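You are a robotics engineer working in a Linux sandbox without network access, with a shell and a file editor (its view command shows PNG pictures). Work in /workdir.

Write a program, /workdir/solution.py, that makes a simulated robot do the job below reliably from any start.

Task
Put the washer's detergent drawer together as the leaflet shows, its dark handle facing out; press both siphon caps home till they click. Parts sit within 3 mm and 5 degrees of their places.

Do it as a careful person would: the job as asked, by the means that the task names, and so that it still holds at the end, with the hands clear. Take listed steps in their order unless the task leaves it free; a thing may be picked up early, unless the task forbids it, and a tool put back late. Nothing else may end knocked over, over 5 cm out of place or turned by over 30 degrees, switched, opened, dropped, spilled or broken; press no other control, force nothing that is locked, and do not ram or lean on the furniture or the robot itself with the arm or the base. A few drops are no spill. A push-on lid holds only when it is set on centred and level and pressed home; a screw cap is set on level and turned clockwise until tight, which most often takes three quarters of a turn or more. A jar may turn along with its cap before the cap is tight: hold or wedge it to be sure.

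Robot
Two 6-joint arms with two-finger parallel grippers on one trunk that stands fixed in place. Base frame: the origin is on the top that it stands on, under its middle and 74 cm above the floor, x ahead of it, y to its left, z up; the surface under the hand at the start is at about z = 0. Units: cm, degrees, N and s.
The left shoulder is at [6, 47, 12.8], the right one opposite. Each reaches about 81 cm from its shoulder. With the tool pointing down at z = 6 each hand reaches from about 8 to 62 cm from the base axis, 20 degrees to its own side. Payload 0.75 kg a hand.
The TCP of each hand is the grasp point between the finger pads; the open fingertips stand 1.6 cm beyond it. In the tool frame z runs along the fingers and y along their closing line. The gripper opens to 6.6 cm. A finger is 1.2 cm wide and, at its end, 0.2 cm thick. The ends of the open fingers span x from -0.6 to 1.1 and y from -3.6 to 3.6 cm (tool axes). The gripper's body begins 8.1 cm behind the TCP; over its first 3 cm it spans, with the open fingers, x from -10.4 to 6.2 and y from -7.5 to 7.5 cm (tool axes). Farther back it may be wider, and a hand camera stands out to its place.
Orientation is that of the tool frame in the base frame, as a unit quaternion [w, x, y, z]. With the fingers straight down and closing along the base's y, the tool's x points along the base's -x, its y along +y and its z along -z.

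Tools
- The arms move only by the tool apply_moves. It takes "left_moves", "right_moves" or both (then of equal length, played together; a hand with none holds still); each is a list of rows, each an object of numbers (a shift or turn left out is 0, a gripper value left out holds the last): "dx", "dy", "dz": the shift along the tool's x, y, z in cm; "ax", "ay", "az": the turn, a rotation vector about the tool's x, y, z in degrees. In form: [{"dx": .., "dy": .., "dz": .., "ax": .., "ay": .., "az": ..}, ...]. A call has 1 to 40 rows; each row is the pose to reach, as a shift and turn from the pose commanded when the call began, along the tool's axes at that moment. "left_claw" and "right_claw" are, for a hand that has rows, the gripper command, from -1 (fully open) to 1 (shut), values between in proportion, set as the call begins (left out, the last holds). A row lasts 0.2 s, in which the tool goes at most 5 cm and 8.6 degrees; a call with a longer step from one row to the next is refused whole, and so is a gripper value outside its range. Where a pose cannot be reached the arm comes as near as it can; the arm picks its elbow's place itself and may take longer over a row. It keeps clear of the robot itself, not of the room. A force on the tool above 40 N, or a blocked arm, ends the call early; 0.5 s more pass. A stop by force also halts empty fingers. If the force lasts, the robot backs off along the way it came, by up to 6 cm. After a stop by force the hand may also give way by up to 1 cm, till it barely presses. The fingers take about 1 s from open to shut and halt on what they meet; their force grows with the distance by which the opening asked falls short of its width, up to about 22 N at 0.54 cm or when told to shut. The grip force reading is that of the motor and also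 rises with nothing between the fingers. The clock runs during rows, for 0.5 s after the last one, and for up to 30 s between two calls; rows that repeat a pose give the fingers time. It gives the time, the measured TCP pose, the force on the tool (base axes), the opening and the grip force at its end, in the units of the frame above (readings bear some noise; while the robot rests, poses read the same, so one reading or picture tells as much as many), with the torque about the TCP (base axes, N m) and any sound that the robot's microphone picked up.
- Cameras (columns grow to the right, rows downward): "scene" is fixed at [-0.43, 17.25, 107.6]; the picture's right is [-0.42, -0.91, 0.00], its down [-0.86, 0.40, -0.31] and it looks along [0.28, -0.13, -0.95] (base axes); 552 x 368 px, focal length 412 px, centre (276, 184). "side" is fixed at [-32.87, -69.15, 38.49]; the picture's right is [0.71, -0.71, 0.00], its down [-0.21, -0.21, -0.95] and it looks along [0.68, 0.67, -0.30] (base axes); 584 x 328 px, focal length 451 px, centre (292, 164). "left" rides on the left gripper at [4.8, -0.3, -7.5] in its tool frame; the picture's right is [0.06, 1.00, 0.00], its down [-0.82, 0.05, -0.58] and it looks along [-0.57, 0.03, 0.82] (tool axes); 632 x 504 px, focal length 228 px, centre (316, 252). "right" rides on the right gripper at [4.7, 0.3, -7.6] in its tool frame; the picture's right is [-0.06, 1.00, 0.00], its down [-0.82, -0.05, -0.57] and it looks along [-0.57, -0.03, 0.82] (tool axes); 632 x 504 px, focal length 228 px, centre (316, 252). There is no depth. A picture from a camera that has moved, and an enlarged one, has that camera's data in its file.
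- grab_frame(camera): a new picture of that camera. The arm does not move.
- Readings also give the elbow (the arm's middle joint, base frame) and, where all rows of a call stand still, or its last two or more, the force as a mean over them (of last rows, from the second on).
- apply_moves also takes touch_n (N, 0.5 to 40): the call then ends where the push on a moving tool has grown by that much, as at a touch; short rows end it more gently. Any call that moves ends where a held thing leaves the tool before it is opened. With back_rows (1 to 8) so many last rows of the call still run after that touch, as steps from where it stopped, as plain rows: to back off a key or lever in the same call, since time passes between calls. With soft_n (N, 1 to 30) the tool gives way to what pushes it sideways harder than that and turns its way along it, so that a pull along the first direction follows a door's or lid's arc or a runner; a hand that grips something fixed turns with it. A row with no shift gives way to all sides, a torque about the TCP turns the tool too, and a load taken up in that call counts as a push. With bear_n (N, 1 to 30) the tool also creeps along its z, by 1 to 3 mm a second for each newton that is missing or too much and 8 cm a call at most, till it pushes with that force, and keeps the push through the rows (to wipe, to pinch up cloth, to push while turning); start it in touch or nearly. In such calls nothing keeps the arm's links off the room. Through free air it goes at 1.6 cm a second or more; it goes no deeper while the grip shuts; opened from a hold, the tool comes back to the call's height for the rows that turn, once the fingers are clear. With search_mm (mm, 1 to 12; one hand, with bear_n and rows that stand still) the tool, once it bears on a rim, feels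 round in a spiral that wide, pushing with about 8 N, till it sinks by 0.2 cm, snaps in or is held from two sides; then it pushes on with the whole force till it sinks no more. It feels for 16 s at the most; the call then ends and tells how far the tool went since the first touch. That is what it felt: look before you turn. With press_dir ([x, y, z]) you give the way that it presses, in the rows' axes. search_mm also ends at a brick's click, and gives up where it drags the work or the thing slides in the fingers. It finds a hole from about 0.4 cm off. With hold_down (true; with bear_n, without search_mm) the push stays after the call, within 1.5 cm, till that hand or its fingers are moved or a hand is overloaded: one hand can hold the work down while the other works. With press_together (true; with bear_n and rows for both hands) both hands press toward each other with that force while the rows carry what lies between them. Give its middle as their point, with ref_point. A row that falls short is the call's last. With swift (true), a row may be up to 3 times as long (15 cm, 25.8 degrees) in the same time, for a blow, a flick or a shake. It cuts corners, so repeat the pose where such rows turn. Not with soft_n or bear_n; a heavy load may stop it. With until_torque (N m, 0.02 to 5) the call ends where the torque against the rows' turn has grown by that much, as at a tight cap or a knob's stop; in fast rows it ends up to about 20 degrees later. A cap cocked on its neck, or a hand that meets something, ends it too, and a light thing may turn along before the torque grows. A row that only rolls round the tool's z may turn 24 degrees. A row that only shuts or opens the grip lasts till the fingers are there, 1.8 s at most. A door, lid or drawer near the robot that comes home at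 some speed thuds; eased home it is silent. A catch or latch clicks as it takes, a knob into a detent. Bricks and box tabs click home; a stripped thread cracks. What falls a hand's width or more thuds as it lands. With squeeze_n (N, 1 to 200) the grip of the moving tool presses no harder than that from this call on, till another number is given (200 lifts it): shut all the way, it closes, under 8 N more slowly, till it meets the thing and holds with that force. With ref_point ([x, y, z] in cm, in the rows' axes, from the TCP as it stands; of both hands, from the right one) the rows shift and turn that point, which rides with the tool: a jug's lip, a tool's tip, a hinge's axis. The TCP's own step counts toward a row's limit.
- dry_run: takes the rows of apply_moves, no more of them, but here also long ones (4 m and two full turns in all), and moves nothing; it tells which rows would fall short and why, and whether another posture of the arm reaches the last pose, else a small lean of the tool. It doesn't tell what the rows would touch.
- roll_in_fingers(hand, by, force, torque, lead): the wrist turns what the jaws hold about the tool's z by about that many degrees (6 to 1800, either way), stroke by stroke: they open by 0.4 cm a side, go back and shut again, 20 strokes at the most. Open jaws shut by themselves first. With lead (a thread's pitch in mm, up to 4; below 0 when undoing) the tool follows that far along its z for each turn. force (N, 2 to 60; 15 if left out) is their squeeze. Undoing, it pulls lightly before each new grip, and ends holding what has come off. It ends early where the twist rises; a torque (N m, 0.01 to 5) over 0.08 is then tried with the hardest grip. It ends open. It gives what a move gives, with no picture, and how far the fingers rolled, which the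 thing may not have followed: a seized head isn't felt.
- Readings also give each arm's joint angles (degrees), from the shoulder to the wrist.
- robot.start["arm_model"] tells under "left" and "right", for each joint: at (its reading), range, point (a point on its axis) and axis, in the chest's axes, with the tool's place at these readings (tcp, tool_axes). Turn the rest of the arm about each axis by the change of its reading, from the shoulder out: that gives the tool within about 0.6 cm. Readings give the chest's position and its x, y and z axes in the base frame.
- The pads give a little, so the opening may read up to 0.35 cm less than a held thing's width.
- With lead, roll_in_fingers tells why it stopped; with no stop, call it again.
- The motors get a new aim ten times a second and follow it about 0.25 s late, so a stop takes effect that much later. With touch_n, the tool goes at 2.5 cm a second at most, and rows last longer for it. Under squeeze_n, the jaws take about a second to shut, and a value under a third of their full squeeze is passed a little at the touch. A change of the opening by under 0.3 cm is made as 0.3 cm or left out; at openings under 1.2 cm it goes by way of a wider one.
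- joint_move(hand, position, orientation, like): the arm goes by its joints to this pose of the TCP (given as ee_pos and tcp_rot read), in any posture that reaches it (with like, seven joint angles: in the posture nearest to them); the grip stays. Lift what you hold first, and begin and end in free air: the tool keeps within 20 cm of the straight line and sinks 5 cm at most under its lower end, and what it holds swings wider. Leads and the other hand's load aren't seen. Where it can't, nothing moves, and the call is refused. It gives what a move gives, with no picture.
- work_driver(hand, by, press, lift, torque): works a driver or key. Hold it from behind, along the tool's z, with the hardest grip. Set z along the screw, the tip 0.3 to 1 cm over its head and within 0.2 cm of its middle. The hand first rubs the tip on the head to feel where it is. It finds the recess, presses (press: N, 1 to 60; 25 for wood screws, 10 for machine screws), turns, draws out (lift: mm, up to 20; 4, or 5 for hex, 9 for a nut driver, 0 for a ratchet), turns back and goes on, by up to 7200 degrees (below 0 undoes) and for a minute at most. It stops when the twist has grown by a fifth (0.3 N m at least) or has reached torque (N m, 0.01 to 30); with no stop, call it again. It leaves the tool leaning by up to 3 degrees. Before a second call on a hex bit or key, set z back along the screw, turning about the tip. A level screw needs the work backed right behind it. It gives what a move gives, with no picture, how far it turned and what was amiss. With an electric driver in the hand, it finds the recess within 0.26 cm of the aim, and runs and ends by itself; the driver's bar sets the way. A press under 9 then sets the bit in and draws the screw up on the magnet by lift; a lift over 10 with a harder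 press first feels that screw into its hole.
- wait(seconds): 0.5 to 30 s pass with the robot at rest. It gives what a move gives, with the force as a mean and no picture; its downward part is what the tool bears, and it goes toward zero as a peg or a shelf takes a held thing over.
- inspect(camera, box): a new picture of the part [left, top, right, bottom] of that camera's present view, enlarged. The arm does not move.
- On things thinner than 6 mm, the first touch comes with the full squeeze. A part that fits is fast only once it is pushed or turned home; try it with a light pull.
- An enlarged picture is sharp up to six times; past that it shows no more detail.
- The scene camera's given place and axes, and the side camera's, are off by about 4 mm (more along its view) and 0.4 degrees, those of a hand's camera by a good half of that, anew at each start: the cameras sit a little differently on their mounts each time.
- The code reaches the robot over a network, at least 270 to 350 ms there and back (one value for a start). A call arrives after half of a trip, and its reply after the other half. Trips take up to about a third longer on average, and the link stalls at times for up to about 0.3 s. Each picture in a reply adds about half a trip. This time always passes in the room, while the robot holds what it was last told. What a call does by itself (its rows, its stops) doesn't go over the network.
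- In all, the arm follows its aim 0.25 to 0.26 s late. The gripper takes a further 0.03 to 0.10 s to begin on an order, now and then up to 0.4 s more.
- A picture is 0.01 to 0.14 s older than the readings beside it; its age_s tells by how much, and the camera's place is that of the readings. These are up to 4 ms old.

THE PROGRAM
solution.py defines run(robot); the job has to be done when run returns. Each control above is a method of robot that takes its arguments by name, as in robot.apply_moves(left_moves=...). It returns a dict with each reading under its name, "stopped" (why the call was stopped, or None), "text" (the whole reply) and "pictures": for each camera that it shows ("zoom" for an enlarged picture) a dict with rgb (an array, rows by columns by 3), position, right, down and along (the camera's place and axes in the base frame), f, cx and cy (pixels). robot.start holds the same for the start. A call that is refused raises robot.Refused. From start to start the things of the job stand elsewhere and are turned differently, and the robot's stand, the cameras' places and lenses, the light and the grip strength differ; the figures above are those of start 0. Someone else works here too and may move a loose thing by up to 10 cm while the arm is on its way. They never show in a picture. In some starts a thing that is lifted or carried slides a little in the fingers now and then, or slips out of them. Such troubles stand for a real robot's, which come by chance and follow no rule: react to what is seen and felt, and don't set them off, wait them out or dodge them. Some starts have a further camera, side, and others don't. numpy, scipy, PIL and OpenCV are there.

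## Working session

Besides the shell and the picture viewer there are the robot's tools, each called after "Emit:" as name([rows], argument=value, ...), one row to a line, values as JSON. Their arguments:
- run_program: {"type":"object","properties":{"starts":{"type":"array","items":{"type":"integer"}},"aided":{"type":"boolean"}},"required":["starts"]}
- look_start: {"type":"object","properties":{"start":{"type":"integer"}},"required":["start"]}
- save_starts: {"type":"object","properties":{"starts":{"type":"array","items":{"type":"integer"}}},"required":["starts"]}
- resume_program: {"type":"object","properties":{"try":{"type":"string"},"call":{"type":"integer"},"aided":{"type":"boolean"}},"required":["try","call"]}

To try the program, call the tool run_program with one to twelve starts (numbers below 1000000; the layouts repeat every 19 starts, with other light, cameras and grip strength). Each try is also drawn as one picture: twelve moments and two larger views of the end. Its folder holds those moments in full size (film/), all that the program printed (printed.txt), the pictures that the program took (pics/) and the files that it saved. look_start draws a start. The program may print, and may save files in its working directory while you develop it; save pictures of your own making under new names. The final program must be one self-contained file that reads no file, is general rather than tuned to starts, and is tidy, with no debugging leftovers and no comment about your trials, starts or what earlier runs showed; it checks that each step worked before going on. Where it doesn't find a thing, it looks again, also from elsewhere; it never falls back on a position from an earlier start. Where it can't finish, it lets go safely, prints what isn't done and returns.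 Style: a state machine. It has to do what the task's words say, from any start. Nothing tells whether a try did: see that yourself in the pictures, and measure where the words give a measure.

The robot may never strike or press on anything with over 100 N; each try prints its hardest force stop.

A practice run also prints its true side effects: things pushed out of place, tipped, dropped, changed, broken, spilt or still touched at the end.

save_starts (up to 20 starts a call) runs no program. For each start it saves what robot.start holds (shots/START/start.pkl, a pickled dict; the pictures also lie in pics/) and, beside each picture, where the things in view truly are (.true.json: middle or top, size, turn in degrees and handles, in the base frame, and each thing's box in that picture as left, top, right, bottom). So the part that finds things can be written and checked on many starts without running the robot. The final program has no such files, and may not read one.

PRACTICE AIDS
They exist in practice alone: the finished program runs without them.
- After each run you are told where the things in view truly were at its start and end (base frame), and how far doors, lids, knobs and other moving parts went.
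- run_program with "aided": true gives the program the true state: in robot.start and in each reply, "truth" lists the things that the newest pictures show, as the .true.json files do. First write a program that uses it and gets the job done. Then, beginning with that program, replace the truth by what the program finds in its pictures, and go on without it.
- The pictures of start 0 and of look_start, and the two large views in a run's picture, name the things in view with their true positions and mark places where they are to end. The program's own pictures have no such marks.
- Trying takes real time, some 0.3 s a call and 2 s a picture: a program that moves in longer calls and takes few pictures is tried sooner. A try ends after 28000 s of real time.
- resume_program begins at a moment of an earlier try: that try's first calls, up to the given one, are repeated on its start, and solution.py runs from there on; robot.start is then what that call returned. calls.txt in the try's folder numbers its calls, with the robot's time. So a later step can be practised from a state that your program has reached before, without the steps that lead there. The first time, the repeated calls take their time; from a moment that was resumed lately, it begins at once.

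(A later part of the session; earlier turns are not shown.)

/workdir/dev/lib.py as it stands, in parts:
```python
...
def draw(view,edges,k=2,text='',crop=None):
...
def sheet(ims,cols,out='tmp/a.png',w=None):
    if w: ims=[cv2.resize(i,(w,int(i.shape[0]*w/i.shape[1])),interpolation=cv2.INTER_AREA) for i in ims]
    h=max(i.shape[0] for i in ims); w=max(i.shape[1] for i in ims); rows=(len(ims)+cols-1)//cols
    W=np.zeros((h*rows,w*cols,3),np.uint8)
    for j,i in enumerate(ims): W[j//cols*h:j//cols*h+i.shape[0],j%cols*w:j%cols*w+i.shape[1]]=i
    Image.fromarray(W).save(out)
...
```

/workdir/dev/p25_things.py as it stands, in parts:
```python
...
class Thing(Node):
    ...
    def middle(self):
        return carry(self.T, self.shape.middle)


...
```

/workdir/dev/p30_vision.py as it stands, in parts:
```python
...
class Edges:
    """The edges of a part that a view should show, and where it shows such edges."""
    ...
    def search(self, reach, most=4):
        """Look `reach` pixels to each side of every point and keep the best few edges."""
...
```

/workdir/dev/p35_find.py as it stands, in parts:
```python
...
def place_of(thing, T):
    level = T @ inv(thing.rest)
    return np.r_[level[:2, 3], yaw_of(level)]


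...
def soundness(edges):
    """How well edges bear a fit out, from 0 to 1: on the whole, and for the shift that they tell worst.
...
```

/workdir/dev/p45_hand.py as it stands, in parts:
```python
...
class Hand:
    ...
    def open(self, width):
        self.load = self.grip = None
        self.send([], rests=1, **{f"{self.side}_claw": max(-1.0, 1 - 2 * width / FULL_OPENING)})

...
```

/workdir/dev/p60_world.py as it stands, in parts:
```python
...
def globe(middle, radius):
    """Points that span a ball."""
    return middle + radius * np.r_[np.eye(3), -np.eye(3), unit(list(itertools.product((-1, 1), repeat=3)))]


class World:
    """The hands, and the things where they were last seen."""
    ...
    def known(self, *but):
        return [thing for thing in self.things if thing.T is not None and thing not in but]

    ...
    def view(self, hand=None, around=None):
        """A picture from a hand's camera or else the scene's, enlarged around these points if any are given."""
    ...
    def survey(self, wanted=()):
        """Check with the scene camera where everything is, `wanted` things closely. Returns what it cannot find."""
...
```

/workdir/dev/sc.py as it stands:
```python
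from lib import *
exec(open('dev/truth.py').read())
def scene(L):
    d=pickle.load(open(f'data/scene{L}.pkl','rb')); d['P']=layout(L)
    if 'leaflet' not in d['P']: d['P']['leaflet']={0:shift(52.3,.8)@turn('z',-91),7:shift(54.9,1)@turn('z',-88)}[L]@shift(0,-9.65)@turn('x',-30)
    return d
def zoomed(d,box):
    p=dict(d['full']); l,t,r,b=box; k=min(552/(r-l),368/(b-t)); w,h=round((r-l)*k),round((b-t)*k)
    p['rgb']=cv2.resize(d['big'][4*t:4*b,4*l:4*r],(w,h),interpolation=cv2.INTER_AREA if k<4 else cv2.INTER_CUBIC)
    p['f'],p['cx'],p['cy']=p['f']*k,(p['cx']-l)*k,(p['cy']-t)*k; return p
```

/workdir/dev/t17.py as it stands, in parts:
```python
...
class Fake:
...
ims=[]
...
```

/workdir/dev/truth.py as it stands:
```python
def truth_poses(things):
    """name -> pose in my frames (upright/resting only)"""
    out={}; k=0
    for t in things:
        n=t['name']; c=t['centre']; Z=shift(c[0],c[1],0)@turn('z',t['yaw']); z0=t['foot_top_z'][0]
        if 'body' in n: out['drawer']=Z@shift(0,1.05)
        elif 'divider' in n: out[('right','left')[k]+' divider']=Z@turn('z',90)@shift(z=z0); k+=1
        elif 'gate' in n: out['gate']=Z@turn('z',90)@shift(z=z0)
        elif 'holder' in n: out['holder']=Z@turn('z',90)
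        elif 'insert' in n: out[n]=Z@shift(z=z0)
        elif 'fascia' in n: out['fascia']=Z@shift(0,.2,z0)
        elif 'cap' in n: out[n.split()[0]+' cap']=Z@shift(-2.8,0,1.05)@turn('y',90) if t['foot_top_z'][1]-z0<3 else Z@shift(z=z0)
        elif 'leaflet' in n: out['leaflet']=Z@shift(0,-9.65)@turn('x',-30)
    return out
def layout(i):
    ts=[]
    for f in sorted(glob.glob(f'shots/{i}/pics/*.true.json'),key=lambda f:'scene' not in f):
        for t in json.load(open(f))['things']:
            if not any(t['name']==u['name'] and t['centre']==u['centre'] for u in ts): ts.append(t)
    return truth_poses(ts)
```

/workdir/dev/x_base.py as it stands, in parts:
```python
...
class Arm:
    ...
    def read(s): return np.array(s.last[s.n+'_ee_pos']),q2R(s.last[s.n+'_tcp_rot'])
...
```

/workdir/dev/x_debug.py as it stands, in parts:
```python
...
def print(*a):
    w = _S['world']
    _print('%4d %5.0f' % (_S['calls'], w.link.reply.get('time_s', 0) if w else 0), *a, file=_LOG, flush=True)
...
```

```bash
cd /workdir; cat dev/p60*.py dev/p70*.py
```

```text
# ----------------------------------------------------------------------------
# What is known of the table, and the looks that keep it up to date
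# ----------------------------------------------------------------------------

GOOD_FIT = 0.55


def globe(middle, radius):
    """Points that span a ball."""
    return middle + radius * np.r_[np.eye(3), -np.eye(3), unit(list(itertools.product((-1, 1), repeat=3)))]


class World:
    """The hands, and the things where they were last seen."""

    def __init__(self, robot):
        self.link = Link(robot)
        self.hands = [Hand(self.link, side) for side in SIDE]
        self.drawer, self.leaflet, self.holder, self.parts = make_drawer(), make_leaflet(), make_holder(), make_parts()
        self.things = [self.leaflet, self.drawer, self.holder] + self.parts
        self.gate = next(part for part in self.parts if part.name == "gate")
        self.lenses = {name: View(picture) for name, picture in robot.start["pictures"].items()}
        self.gains = {"scene": white_balance(self.lenses["scene"].rgb)}

    def other(self, hand):
        return next(other for other in self.hands if other is not hand)

    def known(self, *but):
        return [thing for thing in self.things if thing.T is not None and thing not in but]

    def room(self, *but, beside=None):
        """The room without these things and what the hands hold; with the other arm, if it is for the hand `beside`."""
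        held = [hand.load for hand in self.hands]
        groups = [(np.eye(4), FURNITURE)] + [(thing.T, thing.shape.boxes) for thing in self.known(*but, *held)]
        if self.leaflet.T is not None:
            groups.append((self.leaflet.T @ inv(self.leaflet.rest), [block(-21, 21, LEAFLET_DEPTH - 4, 40, 0, 26)]))
            wall = self.leaflet.T[0, 3] + LEAFLET_DEPTH
            groups.append((np.eye(4), [block(wall, wall + 20, -99, 99, -9, 150)]))
        if beside is None:
            return Room(groups)
        other = self.other(beside)
        if other.load is not None:
            groups.append((other.load.T, other.load.shape.boxes))
        return Room(groups, other.balls())

    def view(self, hand=None, around=None):
        """A picture from a hand's camera or else the scene's, enlarged around these points if any are given."""
        name = hand.side if hand else "scene"
        lens, box = self.lenses[name], None
        if around is not None:
            c = carry(inv(hand.camera() if hand else lens.told), around)
            u = np.clip(lens.project(c), 0, lens.size)
            part = max((np.ptp(u, axis=0) / lens.size).max(), 1 / 6, lens.f / max(c[:, 2].mean(), 1.0) / 40)
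            if part < 0.9:
                corner = np.clip((u.min(0) + u.max(0) - part * lens.size) / 2, 0, (1 - part) * lens.size)
                box = [int(round(v)) for v in (*corner, *(corner + part * lens.size))]
        picture = self.link.picture(name, box)
        view = View(picture, Node(hand.camera()) if hand else None, self.gains.get(name, 1.0))
        view.blind = self._arms_in(view, hand)
        return view

    def _arms_in(self, view, own):
        """Where the arms hide the table. The fingers' outline is taken from their dark paint."""
        height, width = view.blind.shape
        eye, grid = view.camera.T[:3, 3], np.stack(np.meshgrid(np.arange(1.5, width, 4), np.arange(1.5, height, 4)), -1)
        far = eye + 200 * view.rays(grid.reshape(-1, 2))
        fingers = np.concatenate([hand.balls()[:FINGER_BALLS] + (0, 0, 0, 0.25) for hand in self.hands])
        arms = np.concatenate([hand.balls()[FINGER_BALLS:] for hand in self.hands if hand is not own])
        arms, fingers = (cv2.resize(behind_balls(eye, far, balls).reshape(grid.shape[:2]).astype(np.float32), (width, height))
                         for balls in (arms, fingers))
        dark = cv2.morphologyEx((likeness(view.soft, "dark") > 0.6).astype(np.float32), cv2.MORPH_OPEN, np.ones((3, 3)))
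        return np.maximum(arms, fingers * cv2.dilate(dark, np.ones((5, 5))))

    def put(self, thing, T):
        """Note a thing's pose. The holder of the plates is where the gate stands."""
        if thing is self.gate and not thing.lifted:
            self.holder.T = None if T is None else T @ inv(thing.rest)
        thing.T = T

    def join(self, part):
        """A seated part is from then on seen as a piece of the drawer."""
        part.seated, part.T = True, None
        self.drawer.shape = Assembly(self.drawer.body, [(some.shape, some.seat) for some in self.parts if some.seated])

    def confirm(self, thing, T, hand=None, doubtful=True):
        """Look closely at whether a thing rests near T, and if so keep its exact pose."""
        was = thing.T
        view = self.view(hand, globe(carry(T, thing.shape.middle), thing.radius + 1.5))
        reach = 0.6 + thing.radius / 20
        for attempt in range(2):
            self.put(thing, T)
            starts = [[(thing, T @ move)] for move in [np.eye(4), *thing.lookalikes]]
            quality, _ = best_fit([(view, thing)], starts, lambda: [table_tie(thing)], self.known(), reach,
                                  1.0 if doubtful else 0.75)
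            if quality > (GOOD_FIT if attempt else 0.72):
                self.put(thing, thing.T)
                return True
            T = thing.T if quality > GOOD_FIT or not doubtful else next(iter(self.guesses(thing, view)), T)
        self.put(thing, was)
        return False

    def guesses(self, thing, view):
        return Silhouette(view, thing, self.known(self.holder)).guesses()

    def seek(self, thing, view, hand=None):
        """Look for a thing anywhere in a view."""
        guesses = self.guesses(thing, view)
        if thing is self.leaflet and guesses:
            thing.T = guesses[0]
            return True
        thing.examined = False
        return any(self.confirm(thing, T, hand) for T in guesses)

    def scene_views(self, whole, near, radius):
        """Ever more trouble to find a thing: near where it was, in the whole picture, and bit by bit."""
        if near is not None:
            yield self.view(around=globe(near, radius + 8))
        yield whole
        for x, y in itertools.product((28, 8, 48), (22, -22, 0, -42, 42)):
            yield self.view(around=globe(np.array([x, y, 2.0]), 15))

    def survey(self, wanted=()):
        """Check with the scene camera where everything is, `wanted` things closely. Returns what it cannot find."""
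        view = self.view()
        loose = [part for part in self.parts if not part.seated and all(hand.load is not part for hand in self.hands)]
        lost = {}
        for thing in [self.drawer, self.leaflet] + sorted(loose, key=lambda part: (part.shape.colour == "grey", -part.radius)):
            if thing.T is None:
                lost[thing] = None
            elif thing is not self.leaflet:
                rate = Silhouette(view, thing, self.known(self.holder)).rate(place_of(thing, thing.T)[None])[0]
                if (thing in wanted or rate < 0.2) and not self.confirm(thing, thing.T, doubtful=False):
                    lost[thing] = thing.middle()
        for thing in lost:
            if thing is not self.drawer:
                self.put(thing, None)
        missing = []
        for thing, near in lost.items():
            if thing.shape.colour == "grey" and self.holder.T is not None:
                near = self.holder.middle()
            if not any(self.seek(thing, some) for some in self.scene_views(view, near, thing.radius)):
                missing.append(thing)
        return missing
# ----------------------------------------------------------------------------
# What the hands can do
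# ----------------------------------------------------------------------------

PRESS_GRIPS = top_grips(shift(z=CAP_LENGTH + 0.5), 0.0, (0, 12, 24, 36))
RIM_POINTS = np.array([[x, y, RIM] for x in (-8.5, 0, 8.5) for y in (-10, -3.3, 3.3, 10) if x or abs(y) == 10])


def height(part, place):
    """How far the highest foot of a part is above a place."""
    return carry(inv(place) @ part.T, part.feet)[:, 2].max()


class Skills:
    """Single steps of the job. Each checks its result and raises Trouble if that is wrong."""

    def __init__(self, world):
        self.world, self.rng = world, np.random.default_rng(0)

    def home(self, hand):
        return pose((26, -47 * SIDE[hand.side], 27)) @ tool_down(0)

    def go(self, hand, goals, margin=MARGIN, room=None):
        """Take the arm through free air to the first of these joint readings that it can get to."""
        room = room or self.world.room(beside=hand)
        for goal in goals:
            route = None if goal is None else plan_route(hand, room, goal, self.rng, margin)
            if route:
                return hand.travel(route)
        raise Trouble(f"the {hand.side} arm finds no free way")

    def go_to(self, hand, T):
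        self.go(hand, [hand.calibration.readings_for(T)])

    def go_home(self, *hands):
        for hand in hands or self.world.hands:
            if gap(hand.tool(), self.home(hand))[0] > 6:
                self.go_to(hand, self.home(hand))

    def sight(self, hand, view):
        """Take over where a view's camera has turned out to be."""
        hand.drift = view.camera.T @ inv(hand.calibration.camera(hand.joints()))
        hand.track_load()

    def calibrate(self, hand):
        """Learn how the arm truly stands, from looks at the drawer in varied postures."""
        world, calibration, drawer = self.world, hand.calibration, self.world.drawer
        for _ in range(10):
            margin = 2.5 if len(calibration.sightings) > 1 else 5.0
            fault = lambda q, eye: -0.4 * np.linalg.slogdet(calibration.doubt(q))[1]
            self.go(hand, viewpoints(hand, world.room(beside=hand), drawer.middle(), self.rng, fault,
                                     (24, 34), (0, 45), margin), margin)
            view = world.view(hand, globe(drawer.middle(), drawer.radius + margin))
            if hand.side not in world.gains:
                world.gains[hand.side] = white_balance(view.rgb)
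                view = world.view(hand, globe(drawer.middle(), drawer.radius + margin))
            q, told = hand.joints(), view.camera.T
            errors = [np.zeros(6), *self.rng.multivariate_normal(np.zeros(6), calibration.doubt(q), 14)]
            quality, covariance = best_fit([(view, drawer)], [[(view.camera, told @ from_twist(e))] for e in errors],
                                           lambda: [Tie(view.camera, 2, 5)], world.known(), 2.4, 0.85)
            if quality > 0.7:
                calibration.learn(q, view.camera.T, covariance)
            if len(calibration.sightings) == 5:
                return
        raise Trouble(f"the {hand.side} camera does not see the drawer well")

    def look(self, hands, thing, around=None):
        """Find a thing that rests on the table, and the hands relative to it. Returns their views."""
        world, was = self.world, thing.T
        views = [world.view(hand, globe(thing.middle(), thing.radius + 2.0) if around is None else around) for hand in hands]
        if refit(views, thing, world.known()) < GOOD_FIT:
            thing.T = was
            raise Trouble(f"the {thing.name} is not where it was")
        world.put(thing, thing.T)
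        for hand, view in zip(hands, views):
            self.sight(hand, view)
        return views

    def examine(self, part):
        """Find out which way round a part lies, by a look at either of its two telling sides."""
        world, options = self.world, []
        others = world.known(part)

        def fault(q, eye):
            costs = []
            for T in (part.T, part.T @ part.face.backward):
                spots = carry(T, part.face.spots)
                angle = angle_between(eye - spots.mean(0), T[:3, :3] @ part.face.normal)
                costs.append(math.inf if angle > 64 else angle / 20 + 10 * (1 - in_sight(eye, spots, others).mean()))
            return min(costs)

        for hand in sorted(world.hands, key=lambda hand: SIDE[hand.side] * part.T[1, 3]):
            goals = viewpoints(hand, world.room(beside=hand), part.middle(), self.rng, fault, (19, 34), (25, 65))
            for _ in range(2 if goals else 0):
                self.go(hand, goals)
                verdict = facing(self.look([hand], part)[0], part, others)
                if verdict:
                    part.T, part.examined = part.T if verdict > 0 else part.T @ part.face.backward, True
                    return
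                goals = goals[3:] or goals
            self.go_home(hand)
        raise Trouble(f"cannot see which way round the {part.name} lies")

    def take(self, move):
        """Grip a thing on the table."""
        hand, thing, grip = move.hand, move.thing, move.grip
        like = inv(thing.T) @ move.start
        self.go_home(self.world.other(hand))
        hand.open(grip.wide)
        self.go_to(hand, stood_off(move.start @ grip.T))
        self.look([hand], thing)
        hand.step(stood_off(thing.T @ like @ grip.T, 2.5), learn=True)
        self.look([hand], thing)
        T = thing.T @ like @ grip.T
        hand.settle(T, 0.15, way=T[:3, 2], tries=3)
        aside, above = hand.miss(thing.T @ like @ grip.T)
        if aside > 0.5 or abs(above) > 0.45:
            raise Trouble(f"the fingers do not get around the {thing.name}")
        slip = to_twist(inv(thing.T @ like @ grip.T) @ hand.tool())
        hand.shut()
        if not grip.width - 0.5 < hand.opening() < grip.width + 0.4:
            raise Trouble(f"the fingers have not closed on the {thing.name}")
        hand.load, hand.grip = thing, grip.T @ from_twist(slip * (1, 0, 1, 0, 1, 0))

    def lift(self, hand, height=3.5):
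        hand.load.lifted = True
        hand.step(shift(z=height) @ hand.tool(), pace=0.3)

    def let_go(self, hand, grip):
        hand.open(grip.loose)
        hand.step(stood_off(hand.tool(), 2.0), pace=0.3)
        hand.step(stood_off(hand.tool(), STAND_OFF - 2.0))

    def lay_down(self, move):
        """Put the held part on the table."""
        hand, T = move.hand, move.end @ move.hand.grip
        self.go_to(hand, shift(z=3.5) @ T)
        hand.settle(shift(z=0.8) @ T, 0.25, tries=2)
        hand.go_on(shift(z=-0.15) @ T)
        self.let_go(hand, move.grip)
        move.thing.T = move.end

    def post_watcher(self, hand, seat):
        """Have the other hand watch, from the side, how the held part meets the drawer."""
        world, part, watcher = self.world, hand.load, self.world.other(hand)
        places = [shift(z=height) @ seat for height in (part.let_go, part.hurdles[0] + 0.5)]
        poses = [place @ hand.grip for place in places]
        arms = [arm_balls(hand.links(hand.reach(T)), FULL_OPENING / 2) for T in poses + [stood_off(poses[0])]]
        room = world.room(beside=watcher)
        room = Room(room.groups, np.concatenate([room.balls, *arms]))
        clouds = [carry(place, part.shape.corners) for place in places] + [carry(world.drawer.T, RIM_POINTS)]
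        others, across, lens = world.known(part), poses[0][:3, 1], world.lenses[watcher.side]
        middle = np.concatenate(clouds[:2]).mean(0)

        def fault(q, eye):
            links, cost = watcher.calibration.links(q), 0.0
            fingers = arm_balls(links, FULL_OPENING)[:FINGER_BALLS]
            for weight, points, arm in zip((3, 7, 3), clouds, (arms[0], arms[1], arms[1])):
                pixels = lens.project(carry(inv(links[3] @ watcher.calibration.mount()), points))
                seen = ((pixels > 15) & (pixels < lens.size - 15)).all(1) & ~behind_balls(eye, points, np.r_[arm, fingers])
                cost += weight * (1 - (seen & in_sight(eye, points + 0.2 * unit(eye - points), others)).mean())
            way = eye - middle
            return cost + 3 * (1 - abs(unit(way) @ across)) + abs(angle_between(way, UP) - 50) / 25 + np.linalg.norm(way) / 14

        watcher.open(FULL_OPENING)
        self.go(watcher, viewpoints(watcher, room, middle, self.rng, fault, (19, 36), (25, 70)))

    def observe(self, hand, part):
        """Find the drawer, a part that is at it and both hands, relative to one another."""
        world, hands = self.world, [hand, self.world.other(hand)]
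        around = np.r_[globe(part.middle(), part.radius + 1.5), globe(carry(world.drawer.T, part.seat[:3, 3]), 9.0)]
        views, was = self.look(hands, world.drawer, around), part.T
        if refit_held(views, part, hand.tool(), world.known()) < 0.45:
            part.T = was
            raise Trouble(f"the {part.name} is not to be seen")
        fit([(view, thing) for view in views for thing in (part, world.drawer)],
            [Tie(view.camera, 0.1, 0.15) for view in views] + [free_tie(part)], world.known(), 0.15)
        if hand.load is part:
            hand.grip = inv(part.T) @ views[0].camera.T @ inv(hand.calibration.mount())
        for some, view in zip(hands, views):
            self.sight(some, view)

    def lower(self, hand, place, level, end, stride):
        """Lower the held part, which is at a level above a place, to the height `end` or till it meets resistance."""
        free = hand.bearing()

        def blocked():
            return hand.bearing() > free + 7 or height(hand.load, place) > level + 1.3

        while height(hand.load, place) > end:
            level -= float(np.clip(height(hand.load, place) - end, 0.15, stride))
            hand.go_on(shift(z=level) @ place @ hand.grip)
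            if blocked():
                hand.send([], rests=6)
                if blocked():
                    break
        return level

    def insert(self, move):
        """Set the held part into the drawer, lining it up anew wherever it catches."""
        world, hand, part = self.world, move.hand, move.thing
        like = inv(world.drawer.T) @ move.end
        self.go_to(hand, shift(z=part.hurdles[0] + 3.0) @ move.end @ hand.grip)
        self.post_watcher(hand, move.end)
        self.observe(hand, part)
        hurdle, misses = part.hurdles[0], 0
        while misses < 12:
            if gap(hand.grip, move.grip.T)[1] > 18:
                raise Trouble(f"the {part.name} has turned in the fingers")
            hand.approach(shift(z=hurdle + 0.6) @ world.drawer.T @ like @ hand.grip)
            self.observe(hand, part)
            aside = carry(turn("z", 137 * misses), (0.015 * max(misses - 2, 0), 0, 0))
            place = world.drawer.T @ pose(aside) @ part.bias @ like
            hand.settle(shift(z=hurdle + 0.35) @ place @ hand.grip, 0.05 + 0.005 * part.radius, carry(inv(hand.grip), part.feet))
            level = self.lower(hand, place, hurdle + 0.35, max(hurdle - 0.5, part.let_go - 0.15), 0.35)
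            self.observe(hand, part)
            if height(part, place) > hurdle - 0.2:
                misses += 1
                hurdle = max([hurdle] + [h for h in part.hurdles if h < height(part, place) + 0.3])
                continue
            ahead = [h for h in part.hurdles if h < hurdle - 0.5]
            self.lower(hand, place, level, ahead[0] + 0.9 if ahead else part.let_go - 0.15, 0.9)
            self.observe(hand, part)
            hurdle = height(part, place)
            if hurdle < part.let_go + 0.25:
                return
            if ahead and hurdle < ahead[0] + 1.3:
                hurdle = ahead[0]
            else:
                misses += 1
        raise Trouble(f"the {part.name} does not go in")

    def release(self, move):
        """Let go of a part in the drawer, and see that it sits in its place."""
        world, part = self.world, move.thing
        seat = world.drawer.T @ part.seat
        self.let_go(move.hand, move.grip)
        part.T = min((seat @ twin for twin in part.twins), key=lambda T: gap(T, part.T)[1])
        like = inv(world.drawer.T) @ part.T
        self.observe(move.hand, part)
        off = inv(world.drawer.T @ like) @ part.T
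        if np.linalg.norm(carry(off, part.shape.middle) - part.shape.middle) > 0.3 or angle_between(off[:3, 2], UP) > 4:
            raise Trouble(f"the {part.name} does not sit in its place")
        world.join(part)

    def press(self, cap):
        """Press a cap down with the shut fingertips till it clicks."""
        world, seat = self.world, self.world.drawer.T @ cap.seat
        options = holds(world.hands, world.room(), cap, seat, itertools.product(world.hands, PRESS_GRIPS), letting_go=True)
        if not options:
            raise Trouble(f"no hand reaches the top of the {cap.name}")
        (hand, grip), (_, like) = min(options.items(), key=lambda item: item[1][0])
        over_cap, clicks = inv(world.drawer.T) @ like @ grip.T, world.link.clicks
        self.go_home(world.other(hand))
        hand.shut()
        self.go_to(hand, shift(z=3.0) @ world.drawer.T @ over_cap)
        self.look([hand], world.drawer)
        T = world.drawer.T @ over_cap
        hand.settle(T, 0.15, hand.TIPS[:1], tries=3)
        hand.go_on(shift(z=-0.8) @ T)
        for force in (8, 12, 16, 20, 25, 30):
            if world.link.clicks == clicks:
                hand.push(-force * UP)
        cap.clicked = world.link.clicks > clicks
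        hand.step(shift(z=3.0) @ T, pace=0.3)

    def shove(self, move):
        """Slide the held drawer over the table."""
        hand = move.hand
        for _ in range(2):
            hand.step(shift(z=0.1) @ move.end @ hand.grip, pace=0.15)
        self.let_go(hand, move.grip)
        self.world.put(move.thing, move.end)

    def get_clear(self, hand):
        """Draw a hand straight back from whatever it is near, with its load if it still has one."""
        if hand.load is self.world.drawer or (hand.load is not None and hand.opening() < 0.12):
            hand.load = None
        if self.world.room(beside=hand).clearance(hand.links(), hand.opening(), hand.load_balls()) > 2.5:
            return
        if hand.load is None:
            hand.open(min(FULL_OPENING, hand.opening() + 1.0))
            hand.step(stood_off(hand.tool(), 4.0), pace=0.3)
        else:
            lowest = moved_balls(hand.tool(), hand.load_balls())[:, 2].min()
            hand.step(shift(z=max(0.5, 8.0 - lowest)) @ hand.tool(), pace=0.3)
```

```bash
cd /workdir; cat dev/p80*.py dev/x_debug.py dev/build.py dev/ed.py dev/lg.sh dev/rec.py
```

```text
# ----------------------------------------------------------------------------
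# The job, as a state machine: each state does its work and names the next
# ----------------------------------------------------------------------------

class Job:
    def __init__(self, robot):
        self.world = World(robot)
        self.skills = Skills(self.world)
        self.part = self.move = None
        self.setbacks = 0

    def run(self):
        state = self.clear_view
        while state:
            try:
                state = state()
            except Trouble as trouble:
                print(f"Setback: {trouble}.")
                self.setbacks += 1
                state = self.recover if self.setbacks < 8 else None

    def recover(self):
        for hand in self.world.hands:
            self.skills.get_clear(hand)
        self.skills.go_home()
        if any(hand.load for hand in self.world.hands):
            self.world.survey([self.world.drawer])
            seats = seat_holds([self.move.hand], self.world.room(), self.move.thing, self.world.drawer.T)
            key = self.move.hand, self.move.grip
            if key in seats:
                self.move = self.move._replace(end=seats[key][1])
                return self.insert
            return None
        return self.choose

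    def clear_view(self):
        for hand in self.world.hands:
            hand.step(self.skills.home(hand), pace=0.8)
        return self.survey

    def survey(self):
        missing = self.world.survey()
        if missing:
            raise Trouble(f"cannot find the {missing[0].name}")
        return self.calibrate

    def calibrate(self):
        for hand in self.world.hands:
            self.skills.calibrate(hand)
            self.skills.go_home(hand)
        return self.choose

    def choose(self):
        self.skills.go_home()
        self.part = next((part for part in self.world.parts if not part.seated), None)
        if self.part is None:
            return None
        missing = self.world.survey([self.world.drawer, self.part])
        if missing:
            raise Trouble(f"cannot find the {missing[0].name}")
        if self.part.face and not self.part.examined:
            self.skills.examine(self.part)
        self.move = plan_move(self.world, self.part, self.skills.rng)
        if self.move is None:
            raise Trouble(f"no hand can take the {self.part.name}")
        return self.take

    def take(self):
        self.skills.take(self.move)
        return {"seat": self.insert, "park": self.lay_down, "shove": self.shove}[self.move.purpose]

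    def lay_down(self):
        self.skills.lift(self.move.hand)
        self.skills.lay_down(self.move)
        return self.choose

    def shove(self):
        self.skills.shove(self.move)
        return self.choose

    def insert(self):
        self.skills.lift(self.move.hand)
        self.skills.insert(self.move)
        self.skills.release(self.move)
        return self.press if self.part.let_go else self.choose

    def press(self):
        self.skills.press(self.part)
        return self.choose


def run(robot):
    Job(robot).run()
import pickle, sys, time, traceback, os
np.set_printoptions(precision=2, suppress=True, linewidth=200)
_LOG = open('log.txt', 'w'); _S = dict(n=0, calls=0, pics=0, world=None, depth=0, t0=time.time()); _KEEP = {}
_print = print
def print(*a):
    w = _S['world']
    _print('%4d %5.0f' % (_S['calls'], w.link.reply.get('time_s', 0) if w else 0), *a, file=_LOG, flush=True)
def _say(*a):
    print(*a); _print(*a)
def _draw(view, edges, text):
    im = np.ascontiguousarray((255 * (view.rgb.clip(0, 255) / 255) ** 0.75).astype(np.uint8))
    for e in edges:
        if e.view is not view or not len(e.p): continue
        u = view.pixels(carry(e.part.T, e.p))
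        ok = ((np.abs(e.misfit()[0]) < 2 * e.sharpness()[:, None]) * e.weight).max(1) > 0.2
        for q, o, v in zip(u, ok, e.open):
            cv2.circle(im, tuple(int(x) for x in np.round(q * 16)), 14, (0, 255, 255) if o else (255, 0, 0) if v else (255, 0, 255), -1, cv2.LINE_AA, 4)
    cv2.putText(im, text, (5, 20), 0, 0.6, (255, 255, 0), 2)
    return im[..., ::-1]
_PAIRS = {}
_fit = fit
def share(edges):
    return soundness(edges)
def fit(pairs, ties, others, reach):
    for v, p in pairs: _PAIRS.setdefault(v, {})[p] = list(others)
    return _fit(pairs, ties, others, reach)
def _flush(tag):
    out = []
    for v, parts in _PAIRS.items():
        ed = [Edges(v, p, [o for o in oth if o.T is not None]).search(4) for p, oth in parts.items() if p.T is not None]
        txt = '%d:%s ' % (v.number, v.name[0]) + ' '.join('%s%.2f' % (e.part.name[:2], share([e])) for e in ed)
        cv2.imwrite('v%03d.jpg' % v.number, _draw(v, ed, txt + ' ' + tag), [1, 88]); out.append(txt)
        _KEEP[v.number].update(fitted=v.camera.T, poses={t.name: t.T for t in _S['world'].things})
    _PAIRS.clear()
    return ' | '.join(out)
_view = World.view
def _view2(self, hand=None, around=None):
    v = _view(self, hand, around); _S['n'] += 1; v.number, v.name = _S['n'], hand.side if hand else 'scene'
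    _KEEP[v.number] = dict(name=v.name, png=cv2.imencode('.png', v.rgb.clip(0, 255).astype(np.uint8))[1], blind=np.packbits(v.blind > 0), f=v.f, centre=v.centre, camera=v.camera.T,
                           before={t.name: t.T for t in self.things}, seated=[p.name for p in self.parts if p.seated], tools=[h.tool() for h in self.hands], loads=[h.load and h.load.name for h in self.hands], q=[h.joints() for h in self.hands], call=_S['calls'])
    return v
World.view = _view2
def _fmt(T):
    v = to_twist(T); return '[%.2f %.2f %.2f|%.1f %.1f %.1f]' % (*v[:3], *np.degrees(v[3:]))
def _wrap(cls, name, after=None, before=None):
    f = getattr(cls, name, None)
    if f is None: return
    def g(self, *a, **k):
        if before: print(before(self, *a, **k))
        try:
            r = f(self, *a, **k)
        except Trouble as t:
            if not hasattr(t, 'said'): t.said = True; print('  !!', name, t, _flush(name))
            raise
        if name == 'look' and len(a[0]) == 2: return r
        if after: print(' ', name, after(self, r, *a, **k), _flush(name))
        return r
    g.__name__ = name
    setattr(cls, name, g)
def _rel(part):
    w = _S['world']; T = inv(w.drawer.T @ part.seat) @ part.T
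    return _fmt(min((T @ t for t in part.twins), key=lambda X: gap(X, np.eye(4))[1]))
def _mv(m): return '%s %s %s cost %.1f lean %.0f>%.0f' % (m.purpose, m.thing.name, m.hand.side, m.cost, angle_between((m.start @ m.grip.T)[:3, 2], -UP), angle_between((m.end @ m.grip.T)[:3, 2], -UP))
def _drift(h): return _fmt(inv(h.calibration.links(h.joints())[3]) @ h.tool())
_wrap(World, 'confirm', lambda s, r, t, *a, **k: '%s %s %s' % (t.name, r, None if t.T is None else place_of(t, t.T).round(1)))
_wrap(Calibration, 'learn', before=lambda s, q, c, cov: '  learn %s %s %s' % (s.side, _fmt(inv(s.camera(q)) @ c), _flush('cal')))
_wrap(Skills, 'look', lambda s, r, h, t, a=None: '%s %s drift %s' % (t.name, place_of(t, t.T).round(1), _drift(h[0])))
_wrap(Skills, 'examine', lambda s, r, p: '%s %s' % (p.name, place_of(p, p.T).round(1)))
_wrap(Skills, 'take', lambda s, r, m: 'opening %.2f slip %s' % (m.hand.opening(), _fmt(inv(m.grip.T) @ m.hand.grip)), lambda s, m: 'TAKE ' + _mv(m))
_wrap(Skills, 'observe', lambda s, r, h, p: '%s grip %s dr %s' % (_rel(p), _fmt(inv(_S['job'].move.grip.T) @ h.grip) if h.load is p else '', place_of(s.world.drawer, s.world.drawer.T).round(1)))
_wrap(Skills, 'press', lambda s, r, p: p.clicked)
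_ARM = []
_send = Hand._send_rows
def _send2(self, path, options):
    _send(self, path, options)
    _ARM.append((_S['calls'], self.side, self.aim, self.target, self.joints(), self.lead.copy(), len(path)))
    if self.load is not None and getattr(self.load, 'seat', None) is not None and np.linalg.norm((inv(_S['world'].drawer.T @ self.load.seat) @ self.load.T)[:2, 3]) < 2:
        print('      at', _rel(self.load), np.round(self.link.reply[self.side + '_ft_force']))
Hand._send_rows = _send2
class _Robot:
    def __init__(s, r): s.r, s.start, s.Refused = r, r.start, r.Refused
    def __getattr__(s, n):
        def g(**k):
            _S['calls'] += 1; r = getattr(s.r, n)(**k)
            odd = {k: v for k, v in r.items() if k not in s.start and k not in ('pictures', 'truth', 'text') and v is not None and 'mean' not in k and 'joints allow' not in k and k != 'taken' and 'times; it' not in k}
            if odd or r.get('stopped'): print('   reply', n, odd, r.get('stopped'))
            if r.get('truth'): _S['truth'] = r['truth']
            return r
        return g
def run(robot):
    try:
        job = _S['job'] = Job(_Robot(robot)); _S['world'] = job.world
        job.run()
    except Exception:
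        print(traceback.format_exc()); _print(traceback.format_exc()[-300:])
    print(_flush('end'))
    pickle.dump(_ARM, open('arm.pkl', 'wb'))
    pickle.dump(_KEEP, open('views.pkl', 'wb'))
    _say('calls', _S['calls'], 'real %.0f' % (time.time() - _S['t0']), 'seated', sum(p.seated for p in _S['world'].parts))
"""build.py [extra files]: concatenates dev/p*.py (and extras) into solution.py"""
import glob,sys
parts=[open(f).read().strip('\n') for f in sorted(glob.glob('dev/p[0-9][0-9]_*.py'))+sys.argv[1:]]
open('solution.py','w').write('\n\n\n'.join(parts)+'\n')
compile(open('solution.py').read(),'solution.py','exec')
print(sum(p.count('\n')+3 for p in parts),'lines')
def edit(p,*pairs):
    p='dev/'+p; s=open(p).read()
    for a,b in pairs:
        if isinstance(a,tuple):
            i=s.index(a[0]); j=s.index(a[1],i) if a[1] else len(s); s=s[:i]+b+s[j:]
        else:
            assert a in s,(p,a); s=s.replace(a,b)
    open(p,'w').write(s)
#!/bin/bash
# lg.sh RUNDIR FROM TO [grep -v pattern]
grep -v -E "^ +(File|r = |self\.|~|job|state)${4:+|$4}" runs/$1/log.txt | awk -v a=${2:-0} -v b=${3:-99999} '$1+0>=a && $1+0<=b' | sed -E 's/-0\./-./g; s/([ [|a-z])0\./\1./g; s/ +/ /g' | cut -c1-200
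from lib import *
_K={}
def record(run):
    if run not in _K: _K[run]=pickle.load(open(f'runs/{run}/views.pkl','rb'))
    return _K[run]
def rview(run,n,fitted=True):
    k=record(run)[n]; T=k['fitted'] if fitted and 'fitted' in k else k['camera']
    rgb=cv2.imdecode(k['png'],1)
    v=View(dict(rgb=rgb,f=k['f'],cx=k['centre'][0]+.5,cy=k['centre'][1]+.5,position=T[:3,3],right=T[:3,0],down=T[:3,1],along=T[:3,2]))
    v.blind=np.unpackbits(k['blind'])[:v.blind.size].reshape(v.blind.shape).astype(np.float32); v.k=k
    return v
def rthings(run,n,key='poses'):
    k=record(run)[n]; th={t.name:t for t in [make_drawer(),make_leaflet(),make_holder()]+make_parts()}
    for nm,T in k.get(key,k['before']).items(): th[nm].T=T
    return th
```

```bash
cd /workdir; cat dev/lib.py dev/t17.py; cat dev/t25.py; ls data shots | head -50
```

```text
import glob,os,pickle,sys,json,time
from PIL import Image,ImageDraw
_d=os.path.dirname(os.path.abspath(__file__))
for _f in sorted(glob.glob(_d+'/p[0-9][0-9]_*.py')):
    exec(compile(open(_f).read(),_f,'exec'))
if os.path.exists('tmp/a.png'): os.remove('tmp/a.png')
np.set_printoptions(precision=2,suppress=True,linewidth=170)
def draw(view,edges,k=2,text='',crop=None):
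    im=cv2.resize(view.rgb.clip(0,255).astype(np.uint8),None,fx=k,fy=k,interpolation=cv2.INTER_CUBIC)
    for e in edges:
        if e.view is not view or not len(e.p): continue
        u=view.pixels(carry(e.part.T,e.p))
        if hasattr(e,'found'):
            ok=((np.abs(e.misfit()[0])<2*e.sharpness()[:,None])*e.weight).max(1)>0.2; op=e.open
        else: ok=op=np.ones(len(u),bool)
        for q,o,v in zip(u,ok,op):
            cv2.circle(im,tuple(np.round(((q+.5)*k-.5)*16).astype(int)),16,(0,255,255) if o else (255,0,0) if v else (255,0,255),-1,cv2.LINE_AA,4)
    if crop is not None: im=np.ascontiguousarray(im[int(crop[1]*k):int(crop[3]*k),int(crop[0]*k):int(crop[2]*k)])
    if text: cv2.putText(im,text,(5,20),0,0.6,(255,255,0),2)
    return im
def sheet(ims,cols,out='tmp/a.png',w=None):
    if w: ims=[cv2.resize(i,(w,int(i.shape[0]*w/i.shape[1])),interpolation=cv2.INTER_AREA) for i in ims]
    h=max(i.shape[0] for i in ims); w=max(i.shape[1] for i in ims); rows=(len(ims)+cols-1)//cols
    W=np.zeros((h*rows,w*cols,3),np.uint8)
    for j,i in enumerate(ims): W[j//cols*h:j//cols*h+i.shape[0],j%cols*w:j%cols*w+i.shape[1]]=i
    Image.fromarray(W).save(out)
def wire(view,T,boxes,im,k,col=(255,0,0)):
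    for b in boxes:
        c=np.array([[b[i,0],b[j,1],b[l,2]] for i in (0,1) for j in (0,1) for l in (0,1)])
        u=((view.pixels(carry(T,c))+.5)*k-.5)*16
        for i in range(8):
            for m in (1,2,4):
                if not i&m: cv2.line(im,tuple(u[i].astype(int)),tuple(u[i|m].astype(int)),col,1,cv2.LINE_AA,4)
def darkmask(rgb):
    m=(cv2.GaussianBlur(rgb.astype(np.float32),(0,0),1).max(2)<42).astype(np.uint8)
    m=cv2.morphologyEx(m,cv2.MORPH_OPEN,np.ones((7,7),np.uint8))
    return cv2.dilate(m,np.ones((7,7),np.uint8)).astype(np.float32)
def rect(view,T,o,ea,eb,ra,rb,k=120,text='',grid=0.5):
    a=np.arange(ra[0],ra[1],1/k); b=np.arange(rb[1],rb[0],-1/k)
    P=np.array(o,float)+a[None,:,None]*np.array(ea)+b[:,None,None]*np.array(eb)
    u=view.pixels(carry(T,P)).astype(np.float32)
    im=cv2.remap(view.rgb,u,None,cv2.INTER_CUBIC).clip(0,255)
    im=(im*min(4,245/np.percentile(im.max(2),99.5))).clip(0,255).astype(np.uint8)
    ov=im.copy()
    for x in np.arange(np.ceil(ra[0]/grid)*grid,ra[1],grid):
        c=int(round((x-ra[0])*k)); cv2.line(ov,(c,0),(c,im.shape[0]),(255,0,0),1); cv2.putText(im,f'{x:g}',(c+2,im.shape[0]-5),0,0.45,(255,0,255),1)
    for y in np.arange(np.ceil(rb[0]/grid)*grid,rb[1],grid):
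        c=int(round((rb[1]-y)*k)); cv2.line(ov,(0,c),(im.shape[1],c),(255,0,0),1); cv2.putText(im,f'{y:g}',(2,c-2),0,0.45,(255,0,255),1)
    im=cv2.addWeighted(im,.7,ov,.3,0)
    cv2.putText(im,text,(40,20),0,0.6,(0,255,255),2)
    return im
def tri(obs,T):
    A=np.zeros((3,3));b=np.zeros(3)
    for v,u in obs:
        d=unit(v.rays(u)); P=np.eye(3)-np.outer(d,d); A+=P; b+=P@v.camera.T[:3,3]
    X=np.linalg.solve(A,b); return carry(inv(T),X),[np.round(v.pixels(X)-u,1).tolist() for v,u in obs]
from sc import *
class Fake:
    def __init__(s,d,L):
        s.d=d; s.n=0; s.start=dict(d['reply']); st=pickle.load(open(f'shots/{L}/start.pkl','rb'))
        s.start['pictures']=dict(st['pictures'],scene=d['full'])
    def grab_frame(s,camera): s.n+=1; return dict(s.start,pictures={'scene':s.d['full']})
    def inspect(s,camera,box): s.n+=1; return dict(s.start,pictures={'zoom':zoomed(s.d,box)})
_bf=best_fit
def best_fit(pairs,*a):
    q=_bf(pairs,*a); Q.append('%s%.2f'%(pairs[0][1].name[:2],q[0]))
    if q[0]<0.72 or (L==0 and 'dr' in Q[-1]): ims.append(draw(pairs[0][0],[Edges(*pairs[0],a[2]).search(4)],1,f'{L} {Q[-1]}'))
    return q
import lib; lib.best_fit=best_fit
ims=[]
for L in eval(sys.argv[1]):
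    d=scene(L); P=d['P']; t0=time.time(); r=Fake(d,L); w=World(r); Q=[]; miss=w.survey(); s=''
    for t in w.known(w.holder):
        names=[n for n in P if 'divider' in n] if 'divider' in t.name else [t.name]
        e=min(np.linalg.norm(carry(P[n],t.shape.middle)-t.middle()) for n in names); a=place_of(t,t.T)[2]-place_of(t,P[names[0]])[2]; a=wrap(a) if t.name in('drawer','leaflet') else wrap(2*a)/2
        if e>2 or abs(a)>2 : s+=' %s %.1f %.0f'%(t.name,e,a)
    print(L,' '.join(Q).replace('0.','.'),[m.name for m in miss],s,r.n,'%.0fs'%(time.time()-t0))
sheet(ims[:12],4,w=470)
# replay observes of run 020 with the new fitting
from rec import *
import re
def assemble(th):
    d=th['drawer']; ins=[t for t in th.values() if isinstance(t,Part) and t.T is not None and np.linalg.norm(carry(inv(d.T@t.seat),t.T[:3,3]))<1.0 and t is not th.get('cur')]
    return d,ins
for run in sys.argv[1].split(','):
    for line in open(f'runs/{run}/log.txt'):
        ids=re.findall(r'(\d+):[lrs] ((?:\w\w\d\.\d\d ?)+)',line)
        if 'TAKE' in line: name=re.search(r'TAKE \w+ (.*) (left|right) cost',line)[1]
        if 'observe' not in line or len(ids)!=2 or 'cap' in name: continue
        n=[int(i) for i,_ in ids]
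        old=min(float(x[2:]) for _,t in ids for x in t.split())
        if old>float(sys.argv[2]): continue
        th=rthings(run,n[0],'before'); d=th['drawer']; part=th[name]
        ins=[t for t in th.values() if isinstance(t,Part) and t is not part and t.T is not None and np.linalg.norm(carry(inv(d.T@t.seat),t.T[:3,3]))<1.0]
        for t in ins: t.T=None
        d.shape=Assembly(d.body,[(t.shape,t.seat) for t in ins]); known=[t for t in th.values() if t.T is not None]
        vs=[rview(run,i,False) for i in n]; t0=time.time(); d0=d.T; c0=vs[0].camera.T
        q1=refit(vs,d,known); t1=time.time()
        part.T=vs[0].camera.T@inv(c0)@part.T
        tool=vs[0].camera.T@inv(pose((4.7,0,-7.5),np.array([[0,1,0],[-.82,0,-.572],[-.572,0,.82]]).T))
        q2=refit_held(vs,part,tool,known)
        T=inv(d.T@part.seat)@part.T; v=to_twist(min((T@t for t in part.twins),key=lambda X:gap(X,np.eye(4))[1]))
        print(run[9:],n[0],name[:6],'old %.2f'%old,'dr %.2f'%q1,'moved %.2f %.1f'%gap(d0,d.T),'part %.2f'%q2,v[:3],np.degrees(v[3:]).round(1),'%.1f %.1fs'%(t1-t0,time.time()-t1))
data:
scene0.pkl
scene1.pkl
scene10.pkl
scene11.pkl
scene12.pkl
scene13.pkl
scene14.pkl
scene15.pkl
scene16.pkl
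scene17.pkl
scene18.pkl
scene2.pkl
scene3.pkl
scene4.pkl
scene5.pkl
scene6.pkl
scene7.pkl
scene8.pkl
scene9.pkl

shots:
0
1
10
11
12
13
14
15
16
17
18
2
3
4
5
6
7
8
9
```

```bash
cd /workdir; (python dev/t17.py "range(0,10)" > tmp/o1.txt 2>&1 & python dev/t17.py "range(10,19)" > tmp/o2.txt 2>&1; wait); cat tmp/o1.txt tmp/o2.txt
```

```text
0 dr.99 fa.75 so.84 bl.96 ga.79 bl.92 gr.94 ri.85 le.90 []  12 4s
1 dr.97 fa.83 so.95 bl.72 bl.72 ga.95 bl.82 gr.96 ri.95 le.95 []  12 6s
2 dr.96 fa.88 so.76 bl.87 ga.90 bl.91 gr.88 ri.87 le.81 []  12 3s
3 dr.94 fa.91 so.95 bl.94 ga.87 bl.92 gr.96 ri.88 le.91 []  12 4s
4 dr.98 fa.77 so.88 bl.89 ga.82 bl.93 gr.93 ri.86 le.87 []  12 4s
5 dr.99 fa.69 fa.81 so.92 bl.81 ga.87 bl.78 gr.73 ri.87 le.94 []  12 4s
6 dr.98 fa.89 so.94 bl.94 ga.84 bl.87 gr.80 ri.84 le.84 []  blue cap 0.7 -89 12 4s
7 dr.88 fa.94 so.77 bl.90 ga.92 bl.69 bl.69 gr.88 ri.91 le.95 []  12 5s
8 dr.87 fa.81 so.94 bl.92 ga.87 bl.95 gr.96 ri.86 le.83 []  12 3s
9 dr.99 fa.97 so.90 bl.91 ga.95 bl.95 gr.95 ri.94 le.96 []  12 3s
10 dr.84 fa.78 so.86 bl.98 ga.85 bl.88 gr.78 ri.93 le.92 []  12 5s
11 dr.97 fa.93 so.91 bl.91 ga.95 bl.92 gr.96 ri.95 le.95 []  12 3s
12 dr.90 fa.95 so.77 bl.96 ga.87 bl.96 gr.95 ri.88 le.93 []  12 4s
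13 dr.89 fa.74 so.96 bl.83 ga.82 bl.96 gr.89 ri.93 le.90 []  12 4s
14 dr.98 fa.83 so.95 bl.89 ga.01 ga.00 ga.81 bl.96 gr.96 ri.86 le.83 []  14 4s
15 dr.89 fa.86 so.90 bl.88 ga.87 bl.96 gr.67 gr.67 ri.92 le.94 []  12 4s
16 dr.98 fa.94 so.97 bl.98 ga.93 bl.95 gr.96 ri.95 le.94 []  12 3s
17 dr.99 fa.90 so.95 bl.86 ga.89 bl.85 gr.93 ri.86 le.89 []  12 4s
18 dr.96 fa.89 so.80 bl.91 ga.90 bl.60 bl.63 gr.74 ri.93 le.96 []  12 5s
```

```bash
cd /workdir; cat dev/sc.py; cat > dev/t26.py <<'E'
exec(open('dev/t17.py').read().split("_bf=best_fit")[0])
L=int(sys.argv[1]); d=scene(L); r=Fake(d,L); w=World(r); w.survey(); ims=[]
for t in w.parts:
    if sys.argv[2] in t.name:
        v=w.view(around=globe(t.middle(),t.radius+1.5)); e=Edges(v,t,w.known()).search(4); ims.append(draw(v,[e],1,t.name+' %.2f'%soundness([e]))); print(t.name,place_of(t,t.T),place_of(t,d['P'][t.name]))
sheet(ims,2)
E
python dev/t26.py 6 cap; python dev/build.py dev/x_debug.py
```

```text
from lib import *
exec(open('dev/truth.py').read())
def scene(L):
    d=pickle.load(open(f'data/scene{L}.pkl','rb')); d['P']=layout(L)
    if 'leaflet' not in d['P']: d['P']['leaflet']={0:shift(52.3,.8)@turn('z',-91),7:shift(54.9,1)@turn('z',-88)}[L]@shift(0,-9.65)@turn('x',-30)
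    return d
def zoomed(d,box):
    p=dict(d['full']); l,t,r,b=box; k=min(552/(r-l),368/(b-t)); w,h=round((r-l)*k),round((b-t)*k)
    p['rgb']=cv2.resize(d['big'][4*t:4*b,4*l:4*r],(w,h),interpolation=cv2.INTER_AREA if k<4 else cv2.INTER_CUBIC)
    p['f'],p['cx'],p['cy']=p['f']*k,(p['cx']-l)*k,(p['cy']-t)*k; return p
blue cap [ 21.67  -9.11 139.8 ] [  22.2   -8.7 -131. ]
green cap [46.46  4.08 56.72] [  47.1    4.4 -124. ]
2018 lines
```

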